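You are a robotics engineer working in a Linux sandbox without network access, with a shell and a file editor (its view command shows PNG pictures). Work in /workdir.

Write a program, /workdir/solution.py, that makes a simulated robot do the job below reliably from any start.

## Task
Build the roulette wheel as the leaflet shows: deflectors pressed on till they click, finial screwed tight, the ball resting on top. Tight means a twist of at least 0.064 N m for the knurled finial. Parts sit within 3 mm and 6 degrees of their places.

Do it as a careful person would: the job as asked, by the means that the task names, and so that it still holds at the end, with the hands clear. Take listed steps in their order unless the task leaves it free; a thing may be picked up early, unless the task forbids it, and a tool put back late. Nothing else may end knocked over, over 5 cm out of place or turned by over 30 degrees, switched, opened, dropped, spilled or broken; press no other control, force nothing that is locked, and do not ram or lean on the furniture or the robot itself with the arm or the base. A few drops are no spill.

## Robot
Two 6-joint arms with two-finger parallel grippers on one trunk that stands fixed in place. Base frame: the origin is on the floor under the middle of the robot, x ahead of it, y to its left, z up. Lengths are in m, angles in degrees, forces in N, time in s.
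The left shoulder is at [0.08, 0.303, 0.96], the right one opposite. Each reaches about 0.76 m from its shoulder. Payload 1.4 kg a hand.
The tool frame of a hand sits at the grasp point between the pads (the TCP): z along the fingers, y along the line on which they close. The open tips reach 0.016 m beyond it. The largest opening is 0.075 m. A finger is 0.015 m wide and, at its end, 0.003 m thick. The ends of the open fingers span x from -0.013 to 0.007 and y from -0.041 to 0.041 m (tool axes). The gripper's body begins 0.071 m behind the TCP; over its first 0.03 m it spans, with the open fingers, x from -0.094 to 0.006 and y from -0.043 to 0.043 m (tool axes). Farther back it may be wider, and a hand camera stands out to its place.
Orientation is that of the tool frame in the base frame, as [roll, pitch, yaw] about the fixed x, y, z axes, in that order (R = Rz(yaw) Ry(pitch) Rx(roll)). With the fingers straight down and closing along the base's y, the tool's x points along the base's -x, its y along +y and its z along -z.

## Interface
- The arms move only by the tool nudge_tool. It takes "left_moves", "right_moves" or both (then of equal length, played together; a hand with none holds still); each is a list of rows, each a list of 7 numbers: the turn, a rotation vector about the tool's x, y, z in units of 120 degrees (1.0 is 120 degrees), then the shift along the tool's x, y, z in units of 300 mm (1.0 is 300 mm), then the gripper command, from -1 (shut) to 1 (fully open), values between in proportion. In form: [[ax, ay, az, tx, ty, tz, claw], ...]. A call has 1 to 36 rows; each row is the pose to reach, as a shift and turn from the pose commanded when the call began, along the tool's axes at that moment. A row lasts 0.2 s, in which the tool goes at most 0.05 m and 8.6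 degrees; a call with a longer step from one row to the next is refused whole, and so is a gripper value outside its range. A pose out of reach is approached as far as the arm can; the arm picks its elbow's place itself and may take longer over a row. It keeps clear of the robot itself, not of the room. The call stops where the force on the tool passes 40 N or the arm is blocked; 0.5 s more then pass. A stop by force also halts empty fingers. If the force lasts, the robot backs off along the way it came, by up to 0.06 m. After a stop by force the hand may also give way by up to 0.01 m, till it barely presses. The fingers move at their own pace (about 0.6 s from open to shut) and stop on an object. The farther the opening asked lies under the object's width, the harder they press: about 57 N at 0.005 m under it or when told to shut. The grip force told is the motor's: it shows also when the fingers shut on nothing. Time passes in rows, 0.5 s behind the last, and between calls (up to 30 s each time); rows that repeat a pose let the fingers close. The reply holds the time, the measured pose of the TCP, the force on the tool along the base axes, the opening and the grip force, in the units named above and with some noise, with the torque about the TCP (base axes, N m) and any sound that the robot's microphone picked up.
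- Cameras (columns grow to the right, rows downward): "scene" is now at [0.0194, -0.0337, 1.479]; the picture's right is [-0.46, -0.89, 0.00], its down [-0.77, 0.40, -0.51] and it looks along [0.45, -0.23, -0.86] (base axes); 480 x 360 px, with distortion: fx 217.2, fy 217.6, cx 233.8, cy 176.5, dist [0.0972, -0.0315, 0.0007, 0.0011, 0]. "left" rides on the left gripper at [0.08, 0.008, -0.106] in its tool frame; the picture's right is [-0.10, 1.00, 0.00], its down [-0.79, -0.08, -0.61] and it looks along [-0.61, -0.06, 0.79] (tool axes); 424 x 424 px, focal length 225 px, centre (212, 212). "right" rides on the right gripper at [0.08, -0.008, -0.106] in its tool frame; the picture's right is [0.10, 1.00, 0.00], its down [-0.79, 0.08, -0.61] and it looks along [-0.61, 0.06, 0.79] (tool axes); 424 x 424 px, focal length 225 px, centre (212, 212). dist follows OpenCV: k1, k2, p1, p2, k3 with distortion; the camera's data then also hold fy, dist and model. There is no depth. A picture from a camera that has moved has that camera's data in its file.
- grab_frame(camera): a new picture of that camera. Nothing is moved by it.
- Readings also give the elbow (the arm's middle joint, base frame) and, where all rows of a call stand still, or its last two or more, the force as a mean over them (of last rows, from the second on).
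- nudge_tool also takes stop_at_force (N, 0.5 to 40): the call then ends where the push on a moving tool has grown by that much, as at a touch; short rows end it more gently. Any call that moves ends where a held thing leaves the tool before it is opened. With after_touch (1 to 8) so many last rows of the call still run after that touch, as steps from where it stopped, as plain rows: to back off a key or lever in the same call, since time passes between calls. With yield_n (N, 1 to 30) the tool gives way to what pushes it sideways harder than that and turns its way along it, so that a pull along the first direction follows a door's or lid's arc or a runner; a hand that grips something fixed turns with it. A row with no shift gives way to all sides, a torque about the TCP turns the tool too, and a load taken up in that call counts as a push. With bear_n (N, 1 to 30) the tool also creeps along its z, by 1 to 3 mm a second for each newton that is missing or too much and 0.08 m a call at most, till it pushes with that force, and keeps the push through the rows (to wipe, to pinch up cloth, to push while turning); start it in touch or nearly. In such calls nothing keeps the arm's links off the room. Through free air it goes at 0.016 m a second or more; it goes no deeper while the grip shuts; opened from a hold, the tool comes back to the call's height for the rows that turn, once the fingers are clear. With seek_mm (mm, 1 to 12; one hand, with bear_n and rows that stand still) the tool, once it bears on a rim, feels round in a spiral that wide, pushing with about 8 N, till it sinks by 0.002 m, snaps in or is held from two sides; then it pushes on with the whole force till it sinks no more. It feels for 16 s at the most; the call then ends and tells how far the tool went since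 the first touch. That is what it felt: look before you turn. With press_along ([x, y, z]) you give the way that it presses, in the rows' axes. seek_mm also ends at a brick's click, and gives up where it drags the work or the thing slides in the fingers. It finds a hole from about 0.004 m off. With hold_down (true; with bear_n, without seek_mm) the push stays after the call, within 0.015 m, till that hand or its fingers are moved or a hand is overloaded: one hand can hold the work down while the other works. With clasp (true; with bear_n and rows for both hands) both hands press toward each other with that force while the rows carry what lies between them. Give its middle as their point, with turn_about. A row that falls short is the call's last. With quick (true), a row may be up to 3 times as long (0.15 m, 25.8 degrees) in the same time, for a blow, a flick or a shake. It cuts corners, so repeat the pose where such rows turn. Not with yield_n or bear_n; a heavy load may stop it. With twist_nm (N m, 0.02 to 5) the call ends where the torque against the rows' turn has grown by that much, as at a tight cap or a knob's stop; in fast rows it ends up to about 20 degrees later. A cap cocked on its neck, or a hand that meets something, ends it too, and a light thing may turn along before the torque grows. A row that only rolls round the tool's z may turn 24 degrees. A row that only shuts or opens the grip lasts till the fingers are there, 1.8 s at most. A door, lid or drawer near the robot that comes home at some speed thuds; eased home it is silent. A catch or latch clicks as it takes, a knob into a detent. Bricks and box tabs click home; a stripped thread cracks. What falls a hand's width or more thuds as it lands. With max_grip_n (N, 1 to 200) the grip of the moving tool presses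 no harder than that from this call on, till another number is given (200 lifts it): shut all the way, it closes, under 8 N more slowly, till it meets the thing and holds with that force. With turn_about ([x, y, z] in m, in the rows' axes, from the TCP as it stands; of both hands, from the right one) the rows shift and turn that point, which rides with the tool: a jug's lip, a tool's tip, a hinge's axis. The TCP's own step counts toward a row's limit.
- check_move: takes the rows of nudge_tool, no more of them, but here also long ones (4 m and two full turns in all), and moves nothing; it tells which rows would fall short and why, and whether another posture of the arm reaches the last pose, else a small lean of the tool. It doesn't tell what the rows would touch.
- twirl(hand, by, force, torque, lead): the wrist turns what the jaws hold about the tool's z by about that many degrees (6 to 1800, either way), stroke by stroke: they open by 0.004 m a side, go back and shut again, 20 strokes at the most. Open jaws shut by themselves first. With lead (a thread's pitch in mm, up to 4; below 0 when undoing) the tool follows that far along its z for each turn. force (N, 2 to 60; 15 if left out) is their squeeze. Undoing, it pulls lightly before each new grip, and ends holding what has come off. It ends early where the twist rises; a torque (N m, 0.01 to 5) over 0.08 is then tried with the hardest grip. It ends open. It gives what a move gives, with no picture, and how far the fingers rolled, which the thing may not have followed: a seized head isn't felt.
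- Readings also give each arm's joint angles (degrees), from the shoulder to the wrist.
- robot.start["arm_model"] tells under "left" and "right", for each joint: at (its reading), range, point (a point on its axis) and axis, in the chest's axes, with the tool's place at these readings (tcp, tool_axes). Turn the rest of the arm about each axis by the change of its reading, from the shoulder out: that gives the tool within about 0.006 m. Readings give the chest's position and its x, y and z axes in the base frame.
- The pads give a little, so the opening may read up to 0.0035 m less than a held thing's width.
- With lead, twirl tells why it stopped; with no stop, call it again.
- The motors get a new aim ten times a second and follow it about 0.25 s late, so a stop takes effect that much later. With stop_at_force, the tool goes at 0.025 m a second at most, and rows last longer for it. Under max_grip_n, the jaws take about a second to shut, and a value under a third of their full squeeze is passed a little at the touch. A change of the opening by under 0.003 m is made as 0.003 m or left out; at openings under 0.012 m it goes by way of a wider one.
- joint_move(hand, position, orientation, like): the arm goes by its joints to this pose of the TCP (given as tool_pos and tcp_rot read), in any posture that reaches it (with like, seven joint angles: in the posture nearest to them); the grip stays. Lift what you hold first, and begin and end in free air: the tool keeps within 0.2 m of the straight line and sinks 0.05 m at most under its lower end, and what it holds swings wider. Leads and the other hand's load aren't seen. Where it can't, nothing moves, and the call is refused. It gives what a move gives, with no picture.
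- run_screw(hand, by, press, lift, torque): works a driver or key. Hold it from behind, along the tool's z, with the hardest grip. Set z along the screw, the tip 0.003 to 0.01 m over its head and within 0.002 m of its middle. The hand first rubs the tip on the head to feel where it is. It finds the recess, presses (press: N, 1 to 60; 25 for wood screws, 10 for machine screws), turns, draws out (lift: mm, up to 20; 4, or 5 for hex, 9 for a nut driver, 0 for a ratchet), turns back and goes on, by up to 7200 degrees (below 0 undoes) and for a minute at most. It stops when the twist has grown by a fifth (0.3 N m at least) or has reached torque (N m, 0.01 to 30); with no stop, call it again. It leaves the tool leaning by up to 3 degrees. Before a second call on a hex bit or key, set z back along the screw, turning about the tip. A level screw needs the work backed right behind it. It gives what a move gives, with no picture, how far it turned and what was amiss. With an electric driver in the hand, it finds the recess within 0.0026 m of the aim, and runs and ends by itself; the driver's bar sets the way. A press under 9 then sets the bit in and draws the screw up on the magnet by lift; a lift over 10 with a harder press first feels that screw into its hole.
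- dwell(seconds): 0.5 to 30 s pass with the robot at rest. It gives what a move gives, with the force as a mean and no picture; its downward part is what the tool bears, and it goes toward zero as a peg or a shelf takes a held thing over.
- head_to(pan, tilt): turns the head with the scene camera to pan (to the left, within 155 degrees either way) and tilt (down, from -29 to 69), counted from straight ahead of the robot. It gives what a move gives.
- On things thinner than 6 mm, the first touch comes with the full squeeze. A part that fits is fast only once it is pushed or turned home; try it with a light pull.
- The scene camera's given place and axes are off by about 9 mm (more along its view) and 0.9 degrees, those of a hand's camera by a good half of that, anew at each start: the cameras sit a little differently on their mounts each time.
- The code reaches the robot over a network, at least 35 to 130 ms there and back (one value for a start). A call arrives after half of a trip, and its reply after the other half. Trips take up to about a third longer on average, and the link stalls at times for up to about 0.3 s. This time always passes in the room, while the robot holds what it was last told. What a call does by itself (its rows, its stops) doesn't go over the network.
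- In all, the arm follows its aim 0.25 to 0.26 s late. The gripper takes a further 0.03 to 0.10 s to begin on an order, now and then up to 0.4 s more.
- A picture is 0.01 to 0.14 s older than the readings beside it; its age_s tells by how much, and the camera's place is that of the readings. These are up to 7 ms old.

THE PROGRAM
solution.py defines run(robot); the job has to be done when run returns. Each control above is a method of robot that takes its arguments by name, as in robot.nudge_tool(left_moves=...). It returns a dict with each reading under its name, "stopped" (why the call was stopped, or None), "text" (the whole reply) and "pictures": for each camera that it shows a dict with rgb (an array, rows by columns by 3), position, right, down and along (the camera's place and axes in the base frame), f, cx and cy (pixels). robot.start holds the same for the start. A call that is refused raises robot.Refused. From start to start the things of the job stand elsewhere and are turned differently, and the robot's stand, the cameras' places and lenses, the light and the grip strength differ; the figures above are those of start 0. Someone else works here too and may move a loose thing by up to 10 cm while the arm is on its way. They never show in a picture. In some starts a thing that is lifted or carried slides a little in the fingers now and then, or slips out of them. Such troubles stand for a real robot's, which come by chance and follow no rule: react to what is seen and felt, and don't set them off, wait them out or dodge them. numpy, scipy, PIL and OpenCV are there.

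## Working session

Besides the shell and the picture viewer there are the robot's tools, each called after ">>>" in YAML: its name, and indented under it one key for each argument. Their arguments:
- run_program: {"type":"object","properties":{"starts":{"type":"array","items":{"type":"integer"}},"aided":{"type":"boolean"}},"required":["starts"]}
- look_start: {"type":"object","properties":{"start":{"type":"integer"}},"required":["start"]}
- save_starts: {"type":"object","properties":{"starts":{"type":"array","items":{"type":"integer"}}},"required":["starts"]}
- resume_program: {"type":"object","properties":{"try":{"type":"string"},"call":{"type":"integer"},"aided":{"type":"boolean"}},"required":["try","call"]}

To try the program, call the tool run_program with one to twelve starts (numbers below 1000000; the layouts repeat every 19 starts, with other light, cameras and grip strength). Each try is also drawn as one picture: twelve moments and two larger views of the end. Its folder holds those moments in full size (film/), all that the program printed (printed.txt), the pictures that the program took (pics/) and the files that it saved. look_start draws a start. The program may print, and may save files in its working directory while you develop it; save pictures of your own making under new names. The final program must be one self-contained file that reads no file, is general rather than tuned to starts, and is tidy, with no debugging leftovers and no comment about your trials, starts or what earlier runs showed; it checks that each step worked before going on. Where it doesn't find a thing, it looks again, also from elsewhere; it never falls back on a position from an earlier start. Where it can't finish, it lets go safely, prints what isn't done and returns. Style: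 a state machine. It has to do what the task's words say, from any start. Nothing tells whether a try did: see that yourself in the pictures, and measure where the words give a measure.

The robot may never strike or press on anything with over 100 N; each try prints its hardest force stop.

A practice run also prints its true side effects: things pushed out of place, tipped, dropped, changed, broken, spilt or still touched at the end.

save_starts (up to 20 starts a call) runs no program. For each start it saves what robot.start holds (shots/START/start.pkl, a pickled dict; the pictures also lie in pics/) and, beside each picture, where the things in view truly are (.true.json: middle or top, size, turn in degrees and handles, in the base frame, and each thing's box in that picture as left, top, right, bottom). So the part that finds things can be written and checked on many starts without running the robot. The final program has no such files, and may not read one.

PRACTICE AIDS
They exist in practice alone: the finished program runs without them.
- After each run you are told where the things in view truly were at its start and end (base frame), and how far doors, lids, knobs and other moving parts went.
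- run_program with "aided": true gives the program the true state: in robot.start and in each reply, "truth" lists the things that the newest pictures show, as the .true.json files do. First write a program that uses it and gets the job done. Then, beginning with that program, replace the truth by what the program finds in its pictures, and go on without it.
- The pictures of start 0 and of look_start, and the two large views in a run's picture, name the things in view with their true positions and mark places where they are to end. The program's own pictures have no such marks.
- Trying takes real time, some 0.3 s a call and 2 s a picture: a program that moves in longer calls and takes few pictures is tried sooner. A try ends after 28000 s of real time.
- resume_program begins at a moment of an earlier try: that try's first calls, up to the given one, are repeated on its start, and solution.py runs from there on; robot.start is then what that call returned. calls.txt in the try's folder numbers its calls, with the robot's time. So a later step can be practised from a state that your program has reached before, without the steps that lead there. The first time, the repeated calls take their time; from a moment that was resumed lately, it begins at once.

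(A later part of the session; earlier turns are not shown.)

```bash
cd /workdir; cat src/e_arm.py src/f_bench.py
```

```text
# --------------------------------------------------------------------------- calibration and arms

class Trouble(Exception):
    """A step did not work out as planned."""


class Calibration:
    """A Kalman filter over the errors of both arms' readings and the places of the things seen.

    An arm's errors: six joint offsets, shift and tilt of its base, the give of three joints under
    weight, a step in the tool's frame, and what is left over at the present posture.
    """
    LEFT_OVER = spread(0.7 * MM, 0.2 * DEG)
    SIGMAS = np.hstack([np.array([1, 1, 1, 1.2, 1.2, 4]) * DEG, [6 * MM] * 3, [0.7 * DEG] * 2,
                        [0.002, 0.003, 0.006], spread(1 * MM, 0.3 * DEG), LEFT_OVER])
    SIZE = len(SIGMAS)

    def __init__(self):
        self.errors = np.zeros((2, self.SIZE))
        self.errors[:, 13] = 0.01
        self.things = []
        self.covariance = variances(self.SIGMAS, self.SIGMAS)

    def span(self, item):
        if isinstance(item, Thing):
            return 2 * self.SIZE + 6 * self.things.index(item) + np.arange(6)
        return item.index * self.SIZE + np.arange(self.SIZE)

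    def put(self, thing, T, covariance):
        """Starts afresh with a thing at about this pose."""
        if thing not in self.things:
            self.things.append(thing)
            self.covariance = np.pad(self.covariance, (0, 6))
        span = self.span(thing)
        thing.carrier, thing.place = None, T
        self.covariance[span], self.covariance[:, span] = 0, 0
        self.covariance[np.ix_(span, span)] = covariance

    def hand(self, arm, q, errors=None):
        """The true pose of the tool at these readings of the joints."""
        e = self.errors[arm.index] if errors is None else errors
        bent = q + e[..., :6]
        bent[..., 1:4] += e[..., 11:14] * arm.chain.weight_torques(q)[..., 1:4]
        base = pose(arm.chain.base + e[..., 6:9], rot(e[..., 9:11] @ np.eye(2, 3))) @ pose(-arm.chain.base)
        return moved(base @ arm.chain.forward(bent) @ pose(e[..., 14:17], rot(e[..., 17:20])), e[..., 20:])

    def drift(self, arm, travel):
        """What was left over at the last posture fades as the joints move on."""
        keep, rest = math.exp(-travel / (40 * DEG)), self.span(arm)[-6:]
        self.errors[arm.index, -6:] *= keep
        self.covariance[rest] *= keep
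        self.covariance[:, rest] *= keep
        self.covariance[rest, rest] += (1 - keep ** 2) * self.LEFT_OVER ** 2

    def slopes(self, arm, thing):
        """How a thing seems to step, seen from this arm's hand, with each of the unknowns."""
        hands = self.hand(arm, arm.q, self.errors[arm.index] + 1e-5 * np.eye(self.SIZE))
        slopes = np.zeros((6, len(self.covariance)))
        slopes[:, self.span(arm)] = gap(arm.pose @ inv(hands) @ thing.pose, thing.pose).T / 1e-5
        slopes[:, self.span(thing)] = np.eye(6)
        return slopes

    def doubt(self, arm, thing):
        """How far from its pose a thing may seem to be; a small one's distance is read poorly."""
        slopes, ray = self.slopes(arm, thing), thing.centre - pos(arm.pose @ arm.mount)
        blur = 0.3 * norm(ray) / 225
        misread = variances(spread(blur, blur / thing.shape.reach))
        misread[:3, :3] += np.outer(ray, ray) * (blur / thing.shape.reach) ** 2
        return slopes @ self.covariance @ slopes.T + misread

    def correct(self, change):
        self.errors += change[:2 * self.SIZE].reshape(2, -1)
        for thing, step in zip(self.things, change[2 * self.SIZE:].reshape(-1, 6)):
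            if thing.place is not None and not thing.carrier:
                thing.place = moved(thing.place, step)

    def learn(self, arm, thing, found):
        """Takes in a fit that began from the thing's pose and its doubt."""
        doubt, seen = self.doubt(arm, thing), inv(arm.pose) @ found.pose
        gain = self.covariance @ self.slopes(arm, thing).T @ np.linalg.inv(doubt)
        self.correct(gain @ gap(arm.pose @ seen, thing.pose))
        self.covariance -= gain @ (doubt - found.covariance) @ gain.T


class Arm:
    """One arm: its readings, its command, its camera, and its moves in true poses."""
    ROW_SHIFT, ROW_TURN, MOST_ROWS = 0.04, 7.5 * DEG, 36

    def __init__(self, robot, side, calibration):
        self.robot, self.side, self.calibration = robot, side, calibration
        self.index, self.sign = (0, 1) if side == 'left' else (1, -1)
        self.chain = Chain(np.add(robot.start['chest position'], [0.06, 0.3 * self.sign, 0]))
        self.q = None
        self.take(robot.start)
        self.command = self.read
        self.claw = 1.0
        self.held = None
        self.mount = self.first_mount = inv(self.read) @ camera_of(robot.start['pictures'][side])

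    def take(self, reply):
        self.reply = reply
        turn = Rotation.from_euler('xyz', reply[self.side + '_tcp_rot'], degrees=True)
        self.read = pose(reply[self.side + '_tool_pos'], turn.as_matrix())
        self.opening = reply[self.side + '_gripper_width']
        self.force = np.array(reply[self.side + '_force'])
        before, self.q = self.q, self.chain.inverse(self.read)
        if before is not None:
            self.calibration.drift(self, norm(self.q - before))

    @property
    def pose(self):
        return self.calibration.hand(self, self.q)

    def joints_for(self, T):
        """The joint readings at which the tool truly has this pose."""
        read = T @ inv(self.pose) @ self.read
        for _ in range(3):
            q = self.chain.inverse(read)
            read = T @ inv(self.calibration.hand(self, q)) @ self.chain.forward(q)
        return self.chain.inverse(read)

    def reaches(self, T):
        """The joints' slack at true poses."""
        return self.chain.slack(self.joints_for(T))

    def send(self, commands, **options):
        """Runs through commanded poses, a row each."""
        for first in range(0, len(commands), self.MOST_ROWS):
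            batch = np.array(commands[first:first + self.MOST_ROWS])
            relative = inv(self.command) @ batch
            rows = np.column_stack([rotvec(axes(relative)) / (120 * DEG), pos(relative) / 0.3,
                                    np.full(len(batch), self.claw)])
            self.take(self.robot.nudge_tool(**{self.side + '_moves': rows.tolist()}, **options))
            self.command = batch[-1]
            if self.reply['stopped']:
                self.command = self.read
                return False
        return True

    def eased(self, path, pace=1.0):
        """The poses of path(0..1) in rows that begin and end gently."""
        fine = gap(path(np.linspace(0, 1, 21)[1:]), path(np.linspace(0, 1, 21)[:-1]))
        rows = 20 * max(norm(fine[:, :3]).max() / self.ROW_SHIFT, norm(fine[:, 3:]).max() / self.ROW_TURN) / pace
        speeds = np.ones(max(1, math.ceil(rows)))
        if len(speeds) > 1:
            speeds = np.hstack([0.4, speeds, 0.5, 0.15])
        return path(np.cumsum(speeds) / speeds.sum())

    def swing(self, *postures, pace=1.0):
        """Goes through postures in the joints' space."""
        commands, q = [], self.chain.inverse(self.command)
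        for goal in postures:
            commands += list(self.eased(lambda u: self.chain.forward(q + np.outer(u, goal - q)), pace))
            q = goal
        if not self.send(commands):
            raise Trouble(f'the {self.side} arm was stopped: {self.reply["stopped"]}')

    def glide(self, command, pace=1.0, **options):
        """Moves the commanded pose in a straight line."""
        step = gap(command, self.command)
        return self.send(self.eased(lambda u: moved(self.command, np.outer(u, step)), pace), **options)

    def line(self, T, pace=0.5, **options):
        return self.glide(self.chain.forward(self.joints_for(T)), pace, **options)

    def set_opening(self, opening, **options):
        self.claw = float(np.clip(2 * opening / FULL_OPENING - 1, -1, 1))
        self.send([self.command] * 2, **options)

    def picture(self):
        return self.robot.grab_frame(camera=self.side)['pictures'][self.side]

    def view(self, picture=None):
        """A picture of the hand's camera, with the hand itself left out."""
        picture, T = picture or self.picture(), self.pose
        view = View(picture['rgb'], T @ self.mount, picture['f'], (picture['cx'] - 0.5, picture['cy'] - 0.5))
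        for corners in sides(FINGER.corners, self.opening) + [PALM.corners]:
            view.cover(apply(T, corners))
        return view

    def clearance(self, T, things, opening=None, floor=0.0, enough=0.03):
        """How near the hand, with what it holds, comes to the things at true poses."""
        points = hand_points(self.opening if opening is None else opening)
        if self.held:
            points = np.vstack([points, apply(self.held.place, self.held.shape.points)])
        points = apply(T, points)
        return np.minimum(clearance(points, things, enough), points[..., 2].min(-1) - TABLE - floor)


# ------------------------------------------------------------------------- the bench and its motions

class Bench:
    """What is known of the table, and the moves and looks that do not touch anything."""
    PARKED = np.array([55, -20, 100, 80, 0, 0]) * DEG

    def __init__(self, robot):
        self.robot = robot
        self.calibration = Calibration()
        self.arms = [Arm(robot, side, self.calibration) for side in ('right', 'left')]
        self.bowl, self.leaflet = Thing(BOWL), Thing(LEAFLET)
        self.parts = []
        self.working = None
        self.calibrated = set()

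    def things(self, *without):
        return [self.bowl, self.leaflet] + [p for p in self.parts if p.place is not None and p not in without]

    # ---- moving through the air

    def parking(self, arm):
        return self.PARKED * [arm.sign, 1, 1, 1, 1, 1]

    def use(self, arm):
        """One arm works at a time; the other waits out of the way."""
        if self.working not in (None, arm):
            self.travel(self.working, self.calibration.hand(self.working, self.parking(self.working)))
        self.working = arm

    def detours(self, arm, T):
        """Postures above a pose and nearer to the shoulder, with what each costs."""
        up, back = grid([0, 0.03, 0.07, 0.12, 0.18], [0, 0.03, 0.08, 0.16]).T
        inward = -level(heading(pos(T) - arm.chain.base))
        q = arm.joints_for(pose(pos(T) + np.outer(up, UP) + np.outer(back, inward), axes(T)))
        usable = arm.chain.slack(q) > min(2 * DEG, arm.chain.slack(q[0]) - 1e-6)
        return q[usable], (up + 1.3 * back)[usable]

    def travel(self, arm, goal, margin=0.022, pace=1.0):
        """Takes the hand to a true pose, over and round whatever is in the way."""
        self.use(arm)
        things = self.things()

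        def room(q):
            return arm.clearance(self.calibration.hand(arm, q), things, floor=0.025)

        def is_free(a, b, least):
            count = 3 + int(abs(b - a).max() / (2.5 * DEG))
            return np.all(room(np.linspace(a, b, count)) > least)

        (exits, exit_costs), (entries, entry_costs) = self.detours(arm, arm.pose), self.detours(arm, goal)
        first, last = exits[0], entries[0]
        if arm.chain.slack(last) < 0:
            raise Trouble('a pose is out of reach')
        near_start, near_goal = (min(margin, room(q) - 2 * MM) for q in (first, last))
        short = norm(pos(goal) - pos(arm.pose)) < 0.08
        if is_free(first, last, min(near_start, near_goal) if short else margin):
            return arm.swing(last, pace=pace)
        exit_room, entry_room = room(exits), room(entries)
        for k in np.argsort(np.add.outer(exit_costs, entry_costs), axis=None):
            i, j = divmod(k, len(entries))
            if (min(exit_room[i], entry_room[j]) > margin and is_free(first, exits[i], near_start)
                    and is_free(entries[j], last, near_goal) and is_free(exits[i], entries[j], margin)):
                return arm.swing(*[exits[i]] * bool(i), *[entries[j]] * bool(j), last, pace=pace)
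        raise Trouble('no free way for the hand')

    # ---- looking

    def viewpoints(self, arm, target, distance, yaw=None, pitch=0.0, aim=18 * DEG):
        """Hand poses from which the camera sees the target below the fingers, the best first."""
        radial = heading(target - arm.chain.base)
        turn, tip, farther = grid(steps(100, 10) * DEG, np.arange(0, 61, 6) * DEG, [1, 1.2, 1.5, 2]).T
        R = hand_axes(radial + turn, tip)
        ray = np.array([-math.sin(aim), 0, math.cos(aim)])
        T = pose(target - np.einsum('nij,nj->ni', R, pos(arm.mount) + np.outer(distance * farther, ray)), R)
        cost = abs(wrap(radial + turn - (radial if yaw is None else yaw))) + 2 * abs(tip - pitch) + 3 * farther
        order = np.argsort(cost)
        for k in order[arm.reaches(T[order]) > 6 * DEG]:
            if arm.clearance(T[k], self.things(), floor=0.02) > 0.02:
                yield T[k]

    def look_at(self, arm, target, distance, **wishes):
        for T in self.viewpoints(arm, target, distance, **wishes):
            self.travel(arm, T)
            return arm.view()
        raise Trouble('no place to look from')

    def see_bowl(self, arm, view, others=()):
        """Corrects the calibration, and the view's camera with it, from the bowl in a picture."""
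        prior, doubt = self.bowl.pose, self.calibration.doubt(arm, self.bowl)
        others = [p for p in self.parts if p.carrier is self.bowl] + list(others)
        blur = view.focal * math.sqrt(np.trace(doubt[:3, :3])) / norm(view.eye - pos(prior))
        reaches = [r for r in (24, 12, 6) if r < 5 * blur] + [3]
        start = fit([(view, BARE_BOWL)], prior, prior, doubt, reaches, others).pose
        play = min(3 * math.sqrt(doubt[5, 5]), math.pi / 4)
        if play > 1.5 * DEG:
            turns = start @ upright((0, 0, 0), steps(play, 0.25 * DEG))
            pegs = view.outline(PEGS_ALONE, start, whole=True)
            start = turns[view.score(pegs, turns, 1.0).argmax()]
        found = fit([(view, BOWL)], start, prior, doubt, (2, 1.5), others)
        self.last_bowl = found
        step = gap(found.pose, prior)
        self.surprise = step @ np.linalg.solve(doubt, step)
        if found.score < 0.45 or found.count < 40 or self.surprise > 45:
            return False
        self.calibration.learn(arm, self.bowl, found)
        view.camera = arm.pose @ arm.mount
        return True

    def park(self):
        """Takes both arms up and aside, before anything is known of the table."""
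        for arm in self.arms:
            arm.glide(raised(arm.read, max(1.04 - arm.read[2, 3], 0.001)))
            arm.swing(self.parking(arm))

    def find_bowl(self):
        """Finds the bowl and the leaflet with the head's camera."""
        self.use(None)
        first = self.robot.start['head pan, tilt'][0]
        for turn in (0, -30, 30, -60, 60):
            view = self.head_look(first + turn, 50)
            place, score = spot_bowl(view)
            if score > 0.5:
                leaflet, contrast = spot_leaflet(view, place)
                if contrast > 0.25:
                    self.leaflet.place = leaflet
                    self.calibration.put(self.bowl, upright([*place[:2], TABLE], heading(leaflet[:, 0])),
                                         standing(0.015, 12 * DEG))
                    return
        raise Trouble('the bowl and the leaflet were not found')

    def head_look(self, pan, tilt):
        self.robot.head_to(pan=float(pan), tilt=float(tilt))
        return head_view(self.robot.grab_frame(camera='scene')['pictures']['scene'])

    def calibrate(self, arm):
        """Finds the camera's place on the hand and the arm's errors, from looks into the bowl."""
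        self.use(arm)
        centre = pos(self.bowl.pose) + 0.05 * UP
        radial, shots, stands = heading(centre - arm.chain.base), [], []
        for turn, pitch, distance in ((0, 10, 0.27), (-50, 10, 0.24), (50, 10, 0.24), (0, 30, 0.23)):
            goal = next(self.viewpoints(arm, centre, distance, radial + turn * DEG, pitch * DEG), None)
            if goal is not None:
                self.travel(arm, goal)
                shots.append((arm.picture(), arm.opening))
                stands.append(arm.reply)
        arm.mount, score = fit_mount(arm.first_mount, shots)
        before, seen = (self.calibration.errors.copy(), self.calibration.covariance.copy()), []
        for (picture, _), reply in zip(shots, stands):
            arm.take(reply)
            seen.append(self.see_bowl(arm, arm.view(picture)))
            print('cal',arm.side,round(score,2),seen[-1],round(self.last_bowl.score,2),round(self.surprise,1))
        if score < 0.4 or len(seen) < 2 or not all(seen):
            self.calibration.errors, self.calibration.covariance = before
            raise Trouble(f'the {arm.side} camera did not see the bowl where it was')
        self.calibrated.add(arm)
```

```bash
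cd /workdir; cat dev/env.py dev/rec.py dev/x1.py dev/replay.py dev/slam.py dev/ba.py; cat layouts.txt | head -60
```

```text
import glob,pickle,json,sys,time
for _f in sorted(glob.glob('/workdir/src/[a-y]_*.py')): exec(compile(open(_f).read(),_f,'exec'))
np.set_printoptions(linewidth=200,suppress=True,precision=2)
def canvas(view,s=1): return cv2.resize(np.uint8(view.image[...,::-1]),None,fx=s,fy=s,interpolation=cv2.INTER_CUBIC)
def draw(im,view,shape,T,s=1,col=(0,255,0),others=(),r=0,every=2.5):
    e=view.outline(shape,T,others,every)
    for u in view.trace(e,T)[0]: cv2.circle(im,tuple(np.int32(np.round((u+0.5)*s-0.5))),r,col,-1)
def sheet(L,n,name='z'):
    L=list(L); L+=[np.zeros_like(L[0])]*(-len(L)%n)
    cv2.imwrite(f'/workdir/pics/{name}.png',np.vstack([np.hstack(L[k:k+n]) for k in range(0,len(L),n)]))

import pickle, time, traceback
np.set_printoptions(linewidth=200,suppress=True,precision=2)
class Rec:
    """records every call"""
    def __init__(s,robot): s.r=robot; s.start=robot.start; s.Refused=robot.Refused; s.log=[]; s.tag=None
    def __getattr__(s,name):
        def call(**kw):
            rep=getattr(s.r,name)(**kw); s.log.append((name,kw,rep,s.tag)); return rep
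        return call
    def save(s,extra=None): pickle.dump((s.start,s.log,extra),open('log.pkl','wb'))

def run(robot):
    robot=Rec(robot); b=Bench(robot); out=[]; truth={}
    def note():
        for t in robot.log[-1][2].get('truth') or []:
            truth[(t['name'],round(t['centre'][0],2),round(t['centre'][1],2))]=t
    try:
        b.park(); b.find_bowl(); note(); print('bowl',b.calibration.state[-3:],pos(b.leaflet.pose))
        R,L=b.arms; use=[R] if b.calibration.state[-2]<-0.15 else [R,L]
        rng=np.random.default_rng(0)
        for arm in use:
            try: b.calibrate(arm)
            except Trouble as e: print(e); b.find_bowl(); b.calibrate(arm)
            print(arm.side,'cal',b.last_bowl.score,b.calibration.state[-3:],b.calibration.state[b.calibration.span(arm)][:6]/DEG,time.process_time())
            c=pos(b.bowl.pose)
            for k in range(3):
                robot.tag='bowl'; v=b.look_at(arm,c+0.05*UP,rng.uniform(0.17,0.25),yaw=heading(c-arm.chain.base)+rng.uniform(-1.3,1.3),pitch=rng.uniform(0,0.6)); note()
                T0=arm.pose; ok=b.see_bowl(arm,v); print(ok,round(b.last_bowl.score,2),gap(arm.pose,T0)/spread(MM,DEG))
            B=b.bowl.pose
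            for x,y in ([(0.27,-0.05),(0.27,0.1)] if arm is R else [])+([(-0.25,-0.05),(-0.25,0.15),(-0.43,0.15),(-0.43,-0.05)] if arm is use[-1] else []):
                robot.tag='survey'; b.look_at(arm,apply(B,np.array([[x,y,0]]))[0],0.26); note()
            for t in list(truth.values()):
                if not any(n in t['name'] for n in ('spacer','bearing','wheel','cone','turret','cross','collar','roulette ball','finial','deflector')): continue
                p=np.array(t['centre']); x=b.bowl.local(p)[0]
                if len(use)==2 and (x>0)!=(arm is R): continue
                for k in range(1 if 'defl' in t['name'] else 2):
                    robot.tag=t
                    try: b.look_at(arm,p,0.17 if 'wheel' not in t['name'] else 0.22,yaw=heading(p-arm.chain.base)+(0.8*(2*k-1)),pitch=0.35*k,aim=24*DEG)
                    except Trouble as e: print(t['name'],e)
    except Exception: traceback.print_exc()
    print('cpu',time.process_time())
    robot.save(list(truth.values()))
exec(open('/workdir/dev/env.py').read())
class Fake:
    def __init__(s,st): s.start=st
def views_of(run):
    """calibrated hand views of a data run"""
    st,log,truth=pickle.load(open(f'/workdir/runs/{run}/log.pkl','rb'))
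    b=Bench(Fake(st)); A={a.side:a for a in b.arms}; out=[]; shots={'left':[],'right':[]}; last=None; items=[]
    for n,kw,r,tag in log:
        if n=='grab_frame':
            c=kw['camera']
            if c=='scene':
                v=head_view(r['pictures'][c]); p,_=spot_bowl(v); T,_=spot_leaflet(v,p); b.leaflet=Thing(LEAFLET,T); b.calibration.set_bowl(upright(p,heading(T[:,0])),0.015,0.2); b.head=v
            else: items.append((c,r['pictures'][c],last,tag,r.get('truth')))
        else: last=r
    for c,a in A.items():
        I=[i for i in items if i[0]==c]
        if not I: continue
        a.mount,_=fit_mount(a.mount,[(i[1],i[2][c+'_gripper_width']) for i in I[:4]])
        for k,i in enumerate(I):
            a.take(i[2]); v=a.view(i[1]); v.arm=a; v.tag=i[3]; v.truth=i[4]; v.hand=a.pose; v.run=run
            if k<7: b.see_bowl(a,v); v.tag='bowl'
            v.bowl=b.bowl.pose; out.append(v)
    tb=[t for t in truth if 'bowl' in t['name']][0]
    b.W=b.bowl.pose@inv(upright([*tb['centre'][:2],TABLE],tb['yaw']*DEG))
    return b,out,truth
SH={'white spacer':'SPACER','ball bearing':'BEARING','numbered wheel':'WHEEL','wooden cone':'CONE','brass turret':'TURRET','cross handle':'CROSS','red collar':'COLLAR','roulette ball':'BALL','knurled finial':'FINIAL','diamond deflector':'DEFLECTOR','ball stand':'STAND'}
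def true_pose(b,t):
    return b.W@upright([*t['centre'][:2],TABLE+(0.010 if t['name']=='roulette ball' else 0)],t['yaw']*DEG)
def crop(v,T,shape,size=200,zoom=None,overlay=True,fn=None):
    c=v.project(apply(T,shape.centre[None]))[0]; r=shape.reach*v.focal/norm(v.eye-pos(T))*1.35
    s=size/(2*r); M=np.array([[-s,0,size/2+s*c[0]],[0,-s,size/2+s*c[1]]])
    im=cv2.warpAffine(np.uint8(np.clip(255*(v.image[...,::-1]/255)**0.7,0,255)),M,(size,size),flags=cv2.INTER_CUBIC)
    if overlay:
        e=v.outline(shape,T)
        for u in v.trace(e,T)[0]@M[:,:2].T+M[:,2]: cv2.circle(im,tuple(np.int32(np.round(u))),1 if size>220 else 0,(0,255,0),-1)
    return im
def near_fit(v,shape,T,yaw=False):
    e=v.outline(shape,T); sh=grid(steps(0.008,0.0007),steps(0.008,0.0007),[0]); T0=T
    T=moved(T,np.r_[sh[v.score_shifts(e,T,sh,1.0).argmax()],0,0,0])
    return fit([(v,shape)],T,T0,variances([0.01,0.01,0.001,0.004,0.004,0.05]),(2,1.5,1.5))
exec(open('/workdir/dev/replay.py').read())
from scipy.optimize import least_squares
def sightings(run):
    st,log,truth=pickle.load(open(f'/workdir/runs/{run}/log.pkl','rb'))
    b=Bench(Fake(st)); A={a.side:a for a in b.arms}; last=None; items=[]; out=[]
    for n,kw,r,tag in log:
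        if n=='grab_frame':
            if kw['camera']!='scene': items.append((kw['camera'],r['pictures'][kw['camera']],last,tag,r.get('truth')))
        else: last=r
    tb=[t for t in truth if 'bowl' in t['name']][0]; cal=b.calibration
    cal.put(b.bowl,upright([*tb['centre'][:2],TABLE],tb['yaw']*DEG),standing(0.3*MM,0.3*DEG)); known={}
    for c,a in A.items():
        I=[i for i in items if i[0]==c]
        if not I: continue
        a.mount,_=fit_mount(a.mount,[(i[1],i[2][c+'_gripper_width']) for i in I[:8]])
        for k,i in enumerate(I):
            a.take(i[2]); v=a.view(i[1]); S=[]
            def keep(key,shape,f,T0):
                e=v.outline(shape,f.pose); J,o,w=v.equations(e,f.pose,1.5); w=w/(1+(o/0.5)**2)/0.25; Rr=np.kron(np.eye(2),axes(v.camera))
                S.append(dict(key=key,T=inv(v.camera)@f.pose,H=Rr.T@(J.T*w)@J@Rr,T0=T0,reach=shape.reach,score=f.score))
            c0=v.camera
            if b.see_bowl(a,v):
                c1=v.camera; v.camera=c0; keep(('bowl',),BOWL,b.last_bowl,upright([*tb['centre'][:2],TABLE],tb['yaw']*DEG)); v.camera=c1
            for t in sorted(i[4],key=lambda t:-t['size'][0]):
                if t['name'] not in SH or t['tilt'] or 'stand' in t['name']: continue
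                key=(t['name'],*t['centre'][:2]); shape=globals()[SH[t['name']]]
                T0=upright([*t['centre'][:2],TABLE+(0.010 if t['name']=='roulette ball' else 0)],t['yaw']*DEG)
                if key not in known: known[key]=Thing(shape); cal.put(known[key],T0,standing(0.3*MM,0.3*DEG))
                th=known[key]; e=v.outline(shape,th.pose)
                if len(e)<0.6*len(v.outline(shape,th.pose,whole=True)) or norm(v.eye-th.centre)>0.3+2*shape.reach: continue
                D=cal.doubt(a,th); r=min(3*np.sqrt(D[0,0]+D[1,1]),0.012); sh=grid(steps(r,0.0007),steps(r,0.0007),[0])
                T=moved(th.pose,np.r_[sh[v.score_shifts(e,th.pose,sh,1.0).argmax()],0,0,0]); f=fit([(v,shape)],T,th.pose,D,(2,1.5))
                g=gap(f.pose,th.pose)
                if f.score>0.5 and g@np.linalg.solve(D,g)<40: keep(key,shape,f,T0); cal.learn(a,th,f); v.camera=a.pose@a.mount
            v.fields={}
            out.append(dict(run=run,side=c,q=a.q,mount=a.mount,S=S,view=v,err=cal.errors[a.index].copy(),tag=i[3],reply=i[2]))
    return out
if __name__=='__main__':
    O=[]
    for run in sys.argv[1:]:
        o=sightings(run); O+=o; print(run,[len(x['S']) for x in o],flush=True)
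    pickle.dump(O,open('/workdir/dev/sight.pkl','wb'))
exec(open('/workdir/dev/env.py').read())
O=pickle.load(open('/workdir/dev/sight.pkl','rb'))
class A: pass
cal=Calibration(); rows=[]; arms={}
for o in O: arms[(o['run'],o['side'])]=o['err']
prevq={}
for vi,o in enumerate(O):
    a=A(); a.chain=Chain([0.06,0.3 if o['side']=='left' else -0.3,0.96]); ka=(o['run'],o['side']); e=arms[ka].copy(); e[20:]=0; q=o['q']
    H0=cal.hand(a,q,e); Hs=cal.hand(a,q,e+1e-5*np.eye(26)); tau=a.chain.weight_torques(q)
    dq=q-prevq.get(ka,q); prevq[ka]=q; o['H0']=H0
    for s in o['S']:
        T=H0@o['mount']@s['T']; r=gap(T,s['T0']); Rr=np.kron(np.eye(2),axes(H0@o['mount'])); H=Rr@s['H']@Rr.T
        if not any(n in s['key'][0] for n in('bowl','defl','cross')): r[5]=0; H=H+np.eye(6)*1e-3; Ci=np.linalg.inv(H); Ci[5,5]+=1e3
        else: Ci=np.linalg.inv(H+np.eye(6)*1e-3)
        ray=pos(T)-pos(H0@o['mount']); blur=0.15*norm(ray)/225; Ci=Ci+variances(spread(blur,blur/s['reach'])); Ci[:3,:3]+=np.outer(ray,ray)*(blur/s['reach'])**2
        J=-gap(Hs@o['mount']@s['T'],T).T/1e-5; F={}
        for k in range(20): F[('e',k,ka)]=J[:,k]
        r=r+J[:,:20]@e[:20]
        for k in range(6):
            F[('left',k,vi)]=J[:,20+k]; F[('jn',k,vi)]=J[:,k]
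            F[('sin',k,ka)]=J[:,k]*np.sin(q[k]); F[('cos',k,ka)]=J[:,k]*np.cos(q[k]); F[('sin2',k,ka)]=J[:,k]*np.sin(2*q[k]); F[('cos2',k,ka)]=J[:,k]*np.cos(2*q[k])
            F[('dir',k,0)]=J[:,k]*np.tanh(dq[k]/0.03); F[('sgn',k,0)]=J[:,k]*np.tanh(tau[k]/0.05); F[('tau',k,0)]=J[:,k]*tau[k]; F[('mean',k,0)]=J[:,k]
        for k in range(6,20): F[('mean',k,0)]=J[:,k]
        F[('z',s['key'][0],0)]=np.eye(6)[2]; F[('size',s['key'][0],0)]=np.r_[-ray,0,0,0]
        for k in (0,1,5): F[('obj',k,(o['run'],s['key']))]=np.eye(6)[k]
        rows.append((np.linalg.cholesky(np.linalg.inv(Ci)).T,r,F))
base=dict(e=lambda k:Calibration.SIGMAS[k],left=lambda k:[0.5e-3,0.003][k//3],z=lambda k:1e-3,size=lambda k:0.015,obj=lambda k:0.3e-3 if k<2 else 0.005)
def solve(pri,show=(),W=None):
    keys=sorted({k for _,_,F in rows for k in F if k[0] in pri},key=str); ix={k:i for i,k in enumerate(keys)}
    from scipy import sparse
    I=[];Jx=[];D=[]; y=[]
    sg=np.array([pri[k[0]](k[1]) for k in keys])
    for n,(L,r,F) in enumerate(rows):
        y.append(L@r)
        for k,f in F.items():
            if k in ix: I+=range(6*n,6*n+6); Jx+=[ix[k]]*6; D+=list(L@f*sg[ix[k]])
    M=sparse.csr_matrix((D,(I,Jx))); y=np.concatenate(y); w=np.ones(len(rows)) if W is None else W
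    for it in range(3 if W is None else 1):
        if it: w=1/(1+((M@x-y)**2).reshape(-1,6).sum(1)/12)
        ww=np.repeat(w,6); N=(M.T@sparse.diags(ww)@M).toarray()+np.eye(len(keys)); x=np.linalg.solve(N,M.T@(ww*y))
    cost=(ww*(M@x-y)**2).sum()+x@x+np.linalg.slogdet(N)[1]
    for s in show: print('  ',s,{k[1]:round(float(v*1e3),2) for k,v in zip(keys,x*sg) if k[0]==s})
    return cost,w,dict(zip(keys,x*sg))
if __name__=='__main__':
    c,W,X=solve(base,('z','size')); print('base',c,np.percentile(W,[5,25,50]))
    for name,ex in dict(sin=dict(sin=lambda k:0.005,cos=lambda k:0.005),sin2=dict(sin2=lambda k:0.003,cos2=lambda k:0.003),dir=dict(dir=lambda k:0.003),sgn=dict(sgn=lambda k:0.005),tau=dict(tau=lambda k:0.01),mean=dict(mean=lambda k:Calibration.SIGMAS[k]),
        l1=dict(left=lambda k:[0.25e-3,0.0015][k//3]),l2=dict(left=lambda k:[1e-3,0.005][k//3]),jn=dict(left=lambda k:[0.2e-3,0.001][k//3],jn=lambda k:0.002)).items():
        print(name,solve({**base,**ex},[k for k in ex if k in('dir','sgn','tau','mean')],W)[0]-c,flush=True)
    for ka in arms: print(ka,np.array([X[('e',k,ka)] for k in range(20)])*1e3)
--- 0 [-27.3, 59.6] [0.3164, 0.3472, 0.9707] [0.1586, -0.5402, 1.0134] [0.0, -0.0, 0.9599]
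  roulette bowl        [0.434, -0.383, 0.797] [0.278, 0.278, 0.124] yaw -90.0 tilt 0 
  white spacer         [0.35, -0.636, 0.741] [0.022, 0.022, 0.012] yaw 166.0 tilt 0 
  ball bearing         [0.315, -0.682, 0.74] [0.03, 0.03, 0.01] yaw -172.0 tilt 0 
  numbered wheel       [0.505, -0.65, 0.752] [0.17, 0.17, 0.034] yaw -94.0 tilt 0 
  wooden cone          [0.319, -0.162, 0.749] [0.098, 0.098, 0.028] yaw -94.0 tilt 0 
  brass turret         [0.41, -0.05, 0.747] [0.036, 0.036, 0.025] yaw 104.0 tilt 0 
  cross handle         [0.44, -0.15, 0.74] [0.071, 0.071, 0.011] yaw 177.0 tilt 0 
  red collar           [0.562, -0.026, 0.738] [0.02, 0.02, 0.007] yaw -53.0 tilt 0 
  roulette ball        [0.35, -0.57, 0.753] [0.016, 0.016, 0.016] yaw -119.0 tilt 0 
  knurled finial       [0.581, -0.119, 0.747] [0.026, 0.026, 0.024] yaw -111.0 tilt 0 
  diamond deflector    [0.468, -0.038, 0.74] [0.025, 0.012, 0.01] yaw 63.0 tilt 0 
  diamond deflector    [0.504, 0.044, 0.74] [0.025, 0.012, 0.01] yaw 151.0 tilt 0 
  ball stand           [0.35, -0.57, 0.741] [0.032, 0.032, 0.012] yaw -119.0 tilt 0 
  brown chip carrier   [0.556, 0.67, 0.87] [0.166, 0.11, 0.271] yaw -60.0 tilt 0 {'handles': [[0.556, 0.67, 1.0]]}
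--- 1 [-33.4, 50.5] [0.3171, 0.3484, 0.9717] [0.2485, -0.3834, 0.9726] [-0.0001, 0.0, 0.96]
  roulette bowl        [0.393, -0.383, 0.797] [0.278, 0.278, 0.124] yaw -93.0 tilt 0 
  white spacer         [0.325, -0.644, 0.741] [0.022, 0.022, 0.012] yaw -124.0 tilt 0 
  numbered wheel       [0.45, -0.681, 0.752] [0.17, 0.17, 0.034] yaw -89.0 tilt 0 
  wooden cone          [0.556, -0.096, 0.755] [0.098, 0.098, 0.028] yaw 133.0 tilt 7 
  brass turret         [0.492, 0.017, 0.747] [0.036, 0.036, 0.025] yaw -102.0 tilt 0 
  cross handle         [0.532, -0.16, 0.741] [0.071, 0.071, 0.011] yaw -102.0 tilt 0 
  red collar           [0.507, 0.053, 0.738] [0.02, 0.02, 0.007] yaw 150.0 tilt 0 
  roulette ball        [0.262, -0.577, 0.753] [0.016, 0.016, 0.016] yaw -104.0 tilt 0 
  knurled finial       [0.385, -0.049, 0.747] [0.026, 0.026, 0.024] yaw -178.0 tilt 0 
  diamond deflector    [0.459, -0.181, 0.74] [0.025, 0.012, 0.01] yaw -84.0 tilt 0 
  diamond deflector    [0.411, -0.189, 0.74] [0.025, 0.012, 0.01] yaw -124.0 tilt 0 
  diamond deflector    [0.393, 0.051, 0.74] [0.025, 0.012, 0.01] yaw 53.0 tilt 0 
  diamond deflector    [0.374, -0.143, 0.74] [0.025, 0.012, 0.01] yaw 102.0 tilt 0 
  ball stand           [0.262, -0.577, 0.741] [0.032, 0.032, 0.012] yaw -104.0 tilt 0 
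  price card           [0.528, 0.625, 0.96] [0.07, 0.032, 0.04] yaw -62.0 tilt 0 
  brown chip carrier   [0.506, 0.67, 0.87] [0.166, 0.11, 0.271] yaw -60.0 tilt 0 {'handles': [[0.506, 0.67, 1.0]]}
--- 2 [8.7, 60.0] [0.2934, 0.2641, 1.0299] [0.2944, -0.413, 0.9707] [0.0001, -0.0, 0.9599]
  roulette bowl        [0.535, 0.002, 0.797] [0.278, 0.278, 0.124] yaw -45.0 tilt 0 
  white spacer         [0.703, -0.256, 0.741] [0.022, 0.022, 0.012] yaw 141.0 tilt 0 
  ball bearing         [0.602, -0.245, 0.74] [0.03, 0.03, 0.01] yaw 100.0 tilt 0 
  numbered wheel       [0.789, -0.128, 0.752] [0.17, 0.17, 0.034] yaw -52.0 tilt 0 
  wooden cone          [0.316, 0.107, 0.749] [0.098, 0.098, 0.028] yaw -19.0 tilt 0 
  brass turret         [0.508, 0.237, 0.747] [0.036, 0.036, 0.025] yaw -134.0 tilt 0 
  cross handle         [0.447, 0.208, 0.74] [0.071, 0.071, 0.011] yaw -48.0 tilt 0 
  red collar           [0.393, 0.105, 0.738] [0.02, 0.02, 0.007] yaw -134.0 tilt 0 
  roulette ball        [0.672, -0.194, 0.753] [0.016, 0.016, 0.016] yaw -46.0 tilt 0 
  knurled finial       [0.272, 0.349, 0.747] [0.026, 0.026, 0.024] yaw -32.0 tilt 0 
  diamond deflector    [0.389, 0.294, 0.74] [0.025, 0.012, 0.01] yaw 169.0 tilt 0 
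  diamond deflector    [0.406, 0.15, 0.74] [0.025, 0.012, 0.01] yaw 99.0 tilt 0 
  diamond deflector    [0.287, 0.235, 0.74] [0.025, 0.012, 0.01] yaw -167.0 tilt 0 
  diamond deflector    [0.353, 0.249, 0.74] [0.025, 0.012, 0.01] yaw 111.0 tilt 0 
  roulette leaflet     [0.68, 0.302, 0.868] [0.42, 0.193, 0.265] yaw -47.0 tilt 0 
--- 3 [-42.1, 52.9] [0.3155, 0.347, 0.971] [0.3044, -0.338, 1.0011] [0.0, -0.0001, 0.96]
  roulette bowl        [0.367, -0.317, 0.797] [0.278, 0.278, 0.124] yaw -92.0 tilt 0 
  white spacer         [0.429, -0.496, 0.741] [0.022, 0.022, 0.012] yaw -48.0 tilt 0 
  numbered wheel       [0.429, -0.66, 0.752] [0.17, 0.17, 0.034] yaw -112.0 tilt 0 
  wooden cone          [0.346, -0.102, 0.755] [0.098, 0.098, 0.028] yaw -86.0 tilt 7 
  brass turret         [0.571, -0.101, 0.747] [0.036, 0.036, 0.025] yaw -62.0 tilt 0 
  cross handle         [0.421, -0.065, 0.74] [0.071, 0.071, 0.011] yaw -60.0 tilt 0 
  red collar           [0.575, -0.143, 0.738] [0.02, 0.02, 0.007] yaw 55.0 tilt 0 
  roulette ball        [0.258, -0.502, 0.753] [0.016, 0.016, 0.016] yaw -112.0 tilt 0 
  knurled finial       [0.258, -0.124, 0.747] [0.026, 0.026, 0.024] yaw 122.0 tilt 0 
  diamond deflector    [0.368, -0.144, 0.74] [0.025, 0.012, 0.01] yaw -157.0 tilt 0 
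  diamond deflector    [0.44, 0.014, 0.74] [0.025, 0.012, 0.01] yaw -98.0 tilt 0 
```

View /workdir/start0/pics/000_scene.png

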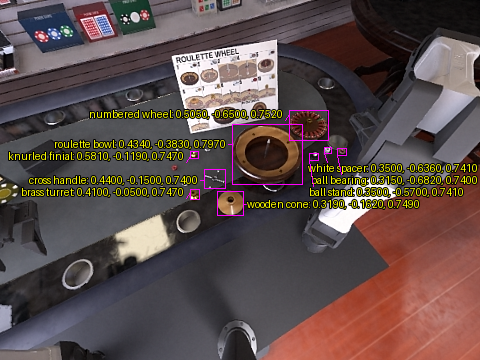

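```bash
cd /workdir; ls -t pics | head -40; ls runs; ls runs/011_start0 runs/011_start0/pics | head -70
```

```text
z.png
z2.png
parts.png
leaf2.png
leaf.png
sheet1.png
sheet0.png
002_start1
003_start0
004_start0
005_start3
006_start0
007_start1
008_start0
008_start2
008_start5
008_start8
009_start4
010_start0
011_start0
011_start12
011_start2
011_start8
runs/011_start0:
calls.txt
film
film.png
log.pkl
pics
printed.txt
solution.py

runs/011_start0/pics:
000_left.json
000_left.png
000_right.json
000_right.png
000_scene.json
000_scene.png
007_scene.json
007_scene.png
009_right.json
009_right.png
012_right.json
012_right.png
014_right.json
014_right.png
017_right.json
017_right.png
019_right.json
019_right.png
022_right.json
022_right.png
024_right.json
024_right.png
027_right.json
027_right.png
029_right.json
029_right.png
032_right.json
032_right.png
034_right.json
034_right.png
036_right.json
036_right.png
039_right.json
039_right.png
042_right.json
042_right.png
044_right.json
044_right.png
047_right.json
047_right.png
049_right.json
049_right.png
052_right.json
052_right.png
054_right.json
054_right.png
057_right.json
057_right.png
059_right.json
059_right.png
062_right.json
062_right.png
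064_right.json
064_right.png
067_right.json
067_right.png
069_right.json
069_right.png
072_right.json
072_right.png
```

```bash
cd /workdir; python3 - <<'E'
import re
import numpy as np
cur=None
for l in open('layouts.txt'):
    if l.startswith('---'):
        print(); print(l.split()[1],end=': '); continue
    m=re.match(r'\s+(.*?)\s+\[(.*?)\] \[(.*?)\] yaw (\S+) tilt (\S+)',l)
    if not m: continue
    n=m.group(1); p=[float(x) for x in m.group(2).split(',')]
    short={'roulette bowl':'BOWL','white spacer':'sp','ball bearing':'be','numbered wheel':'WH','wooden cone':'co','brass turret':'tu','cross handle':'cr','red collar':'cl','roulette ball':'ba','knurled finial':'fi','diamond deflector':'d'}.get(n)
    if short: print(f"{short}({p[0]:.2f},{p[1]:.2f}{'' if m.group(5)=='0' else ' t'+m.group(5)})",end=' ')
E
```

```text
0: BOWL(0.43,-0.38) sp(0.35,-0.64) be(0.32,-0.68) WH(0.51,-0.65) co(0.32,-0.16) tu(0.41,-0.05) cr(0.44,-0.15) cl(0.56,-0.03) ba(0.35,-0.57) fi(0.58,-0.12) d(0.47,-0.04) d(0.50,0.04) 
1: BOWL(0.39,-0.38) sp(0.33,-0.64) WH(0.45,-0.68) co(0.56,-0.10 t7) tu(0.49,0.02) cr(0.53,-0.16) cl(0.51,0.05) ba(0.26,-0.58) fi(0.39,-0.05) d(0.46,-0.18) d(0.41,-0.19) d(0.39,0.05) d(0.37,-0.14) 
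2: BOWL(0.54,0.00) sp(0.70,-0.26) be(0.60,-0.24) WH(0.79,-0.13) co(0.32,0.11) tu(0.51,0.24) cr(0.45,0.21) cl(0.39,0.10) ba(0.67,-0.19) fi(0.27,0.35) d(0.39,0.29) d(0.41,0.15) d(0.29,0.23) d(0.35,0.25) 
3: BOWL(0.37,-0.32) sp(0.43,-0.50) WH(0.43,-0.66) co(0.35,-0.10 t7) tu(0.57,-0.10) cr(0.42,-0.07) cl(0.57,-0.14) ba(0.26,-0.50) fi(0.26,-0.12) d(0.37,-0.14) d(0.44,0.01) d(0.38,0.10) d(0.54,-0.01) 
4: BOWL(0.36,-0.34) sp(0.29,-0.64) be(0.27,-0.58) WH(0.46,-0.69) co(0.46,-0.06) tu(0.32,-0.09) cr(0.59,-0.04) cl(0.44,0.04) ba(0.29,-0.52) fi(0.50,-0.16) d(0.39,0.03) d(0.36,-0.12) d(0.35,0.17) d(0.41,0.09) 
5: BOWL(0.37,-0.34) sp(0.32,-0.61) be(0.26,-0.61) WH(0.50,-0.67) co(0.41,-0.03) tu(0.32,-0.12) cr(0.45,0.10) cl(0.43,-0.16) ba(0.33,-0.52) fi(0.56,0.00) d(0.56,-0.09) d(0.56,-0.19) d(0.62,-0.03) d(0.56,-0.13) 
6: BOWL(0.50,0.03) sp(0.55,-0.16) be(0.61,-0.23) WH(0.74,-0.07) co(0.32,0.17) tu(0.24,0.11) cr(0.44,0.26) cl(0.39,0.32) fi(0.45,0.38) d(0.31,0.38) d(0.54,0.23) d(0.24,0.39) d(0.27,0.29) 
7: BOWL(0.55,0.01) sp(0.59,-0.20) be(0.62,-0.27) WH(0.76,-0.20) co(0.34,0.12) tu(0.32,0.28) cr(0.42,0.38) cl(0.44,0.21) fi(0.38,0.23) d(0.46,0.27) d(0.41,0.26) d(0.48,0.19) d(0.44,0.15) 
8: BOWL(0.42,-0.33) sp(0.31,-0.62) be(0.32,-0.50) WH(0.53,-0.68) co(0.36,-0.06) tu(0.51,0.14 t28) cr(0.48,0.14) cl(0.55,-0.04) ba(0.37,-0.51) fi(0.46,-0.12) d(0.55,-0.08) d(0.51,0.01) 
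9: BOWL(0.45,-0.32) sp(0.43,-0.60) be(0.30,-0.56) WH(0.60,-0.65) co(0.44,-0.07 t9) tu(0.60,-0.09) cr(0.50,-0.12) cl(0.51,-0.03) ba(0.39,-0.51) fi(0.32,-0.06) d(0.61,-0.03) d(0.41,-0.12) d(0.42,0.03) 
10: BOWL(0.51,-0.33) sp(0.35,-0.58) be(0.43,-0.59) WH(0.57,-0.61) co(0.37,-0.10) tu(0.45,0.03 t23) cr(0.62,-0.08) cl(0.51,-0.06) ba(0.37,-0.53) fi(0.58,-0.00) d(0.52,-0.12) d(0.47,0.14) d(0.45,0.05) 
11: BOWL(0.38,-0.33) sp(0.28,-0.50) be(0.27,-0.56) WH(0.47,-0.68) co(0.39,-0.10 t8) tu(0.54,-0.06 t20) cr(0.51,-0.11 t1) cl(0.42,0.00) ba(0.33,-0.54) fi(0.35,0.06) d(0.51,-0.01) d(0.47,0.12) d(0.44,0.04) 
12: BOWL(0.41,-0.33) sp(0.33,-0.61) be(0.25,-0.58) WH(0.48,-0.62) co(0.49,-0.05 t7) tu(0.47,0.11) cr(0.47,-0.12) cl(0.37,0.05) ba(0.32,-0.54) fi(0.29,-0.04) d(0.39,-0.15) d(0.47,0.05) d(0.42,0.11) d(0.37,-0.06) 
13: BOWL(0.55,-0.00) sp(0.66,-0.28) be(0.68,-0.22) WH(0.77,-0.14) co(0.34,0.09) tu(0.28,0.24) cr(0.45,0.20) cl(0.42,0.34) fi(0.52,0.24) d(0.48,0.36) d(0.35,0.26) d(0.39,0.28) d(0.31,0.29) 
14: BOWL(0.43,-0.33) sp(0.32,-0.52) be(0.32,-0.57) WH(0.45,-0.64) co(0.32,-0.11) tu(0.42,-0.04) cr(0.48,-0.12) cl(0.62,-0.00) ba(0.39,-0.51) fi(0.59,-0.12) d(0.53,0.01) d(0.41,-0.12) d(0.39,0.07) d(0.43,0.04) 
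15: BOWL(0.38,-0.38) sp(0.34,-0.56) be(0.30,-0.68) WH(0.44,-0.72) co(0.33,-0.13) tu(0.52,-0.01) cr(0.51,-0.18) cl(0.41,0.04) ba(0.29,-0.60) fi(0.55,-0.18 t90) d(0.57,-0.09) d(0.44,-0.08) d(0.35,0.05) 
16: BOWL(0.42,-0.33) sp(0.40,-0.56) be(0.31,-0.56) WH(0.52,-0.65) co(0.35,-0.08) tu(0.52,-0.06) cr(0.50,-0.13) cl(0.60,0.05) ba(0.36,-0.54) fi(0.40,0.09) d(0.61,-0.12) d(0.48,-0.00) d(0.58,-0.08) d(0.48,0.04) 
17: BOWL(0.47,-0.33) be(0.35,-0.52) WH(0.59,-0.67) co(0.58,-0.07 t10) tu(0.38,-0.07) cr(0.55,-0.11 t1) cl(0.55,0.03) ba(0.42,-0.55) fi(0.41,0.00) d(0.48,0.04) d(0.66,-0.07) d(0.54,0.11) d(0.47,-0.06) 
18: BOWL(0.38,-0.33) sp(0.32,-0.60) be(0.32,-0.66) WH(0.47,-0.58) co(0.35,-0.11 t7) tu(0.51,-0.15) cr(0.42,-0.13) ba(0.28,-0.51) fi(0.39,0.08) d(0.50,0.04) d(0.53,-0.09) d(0.60,0.03) d(0.36,0.00) 
```

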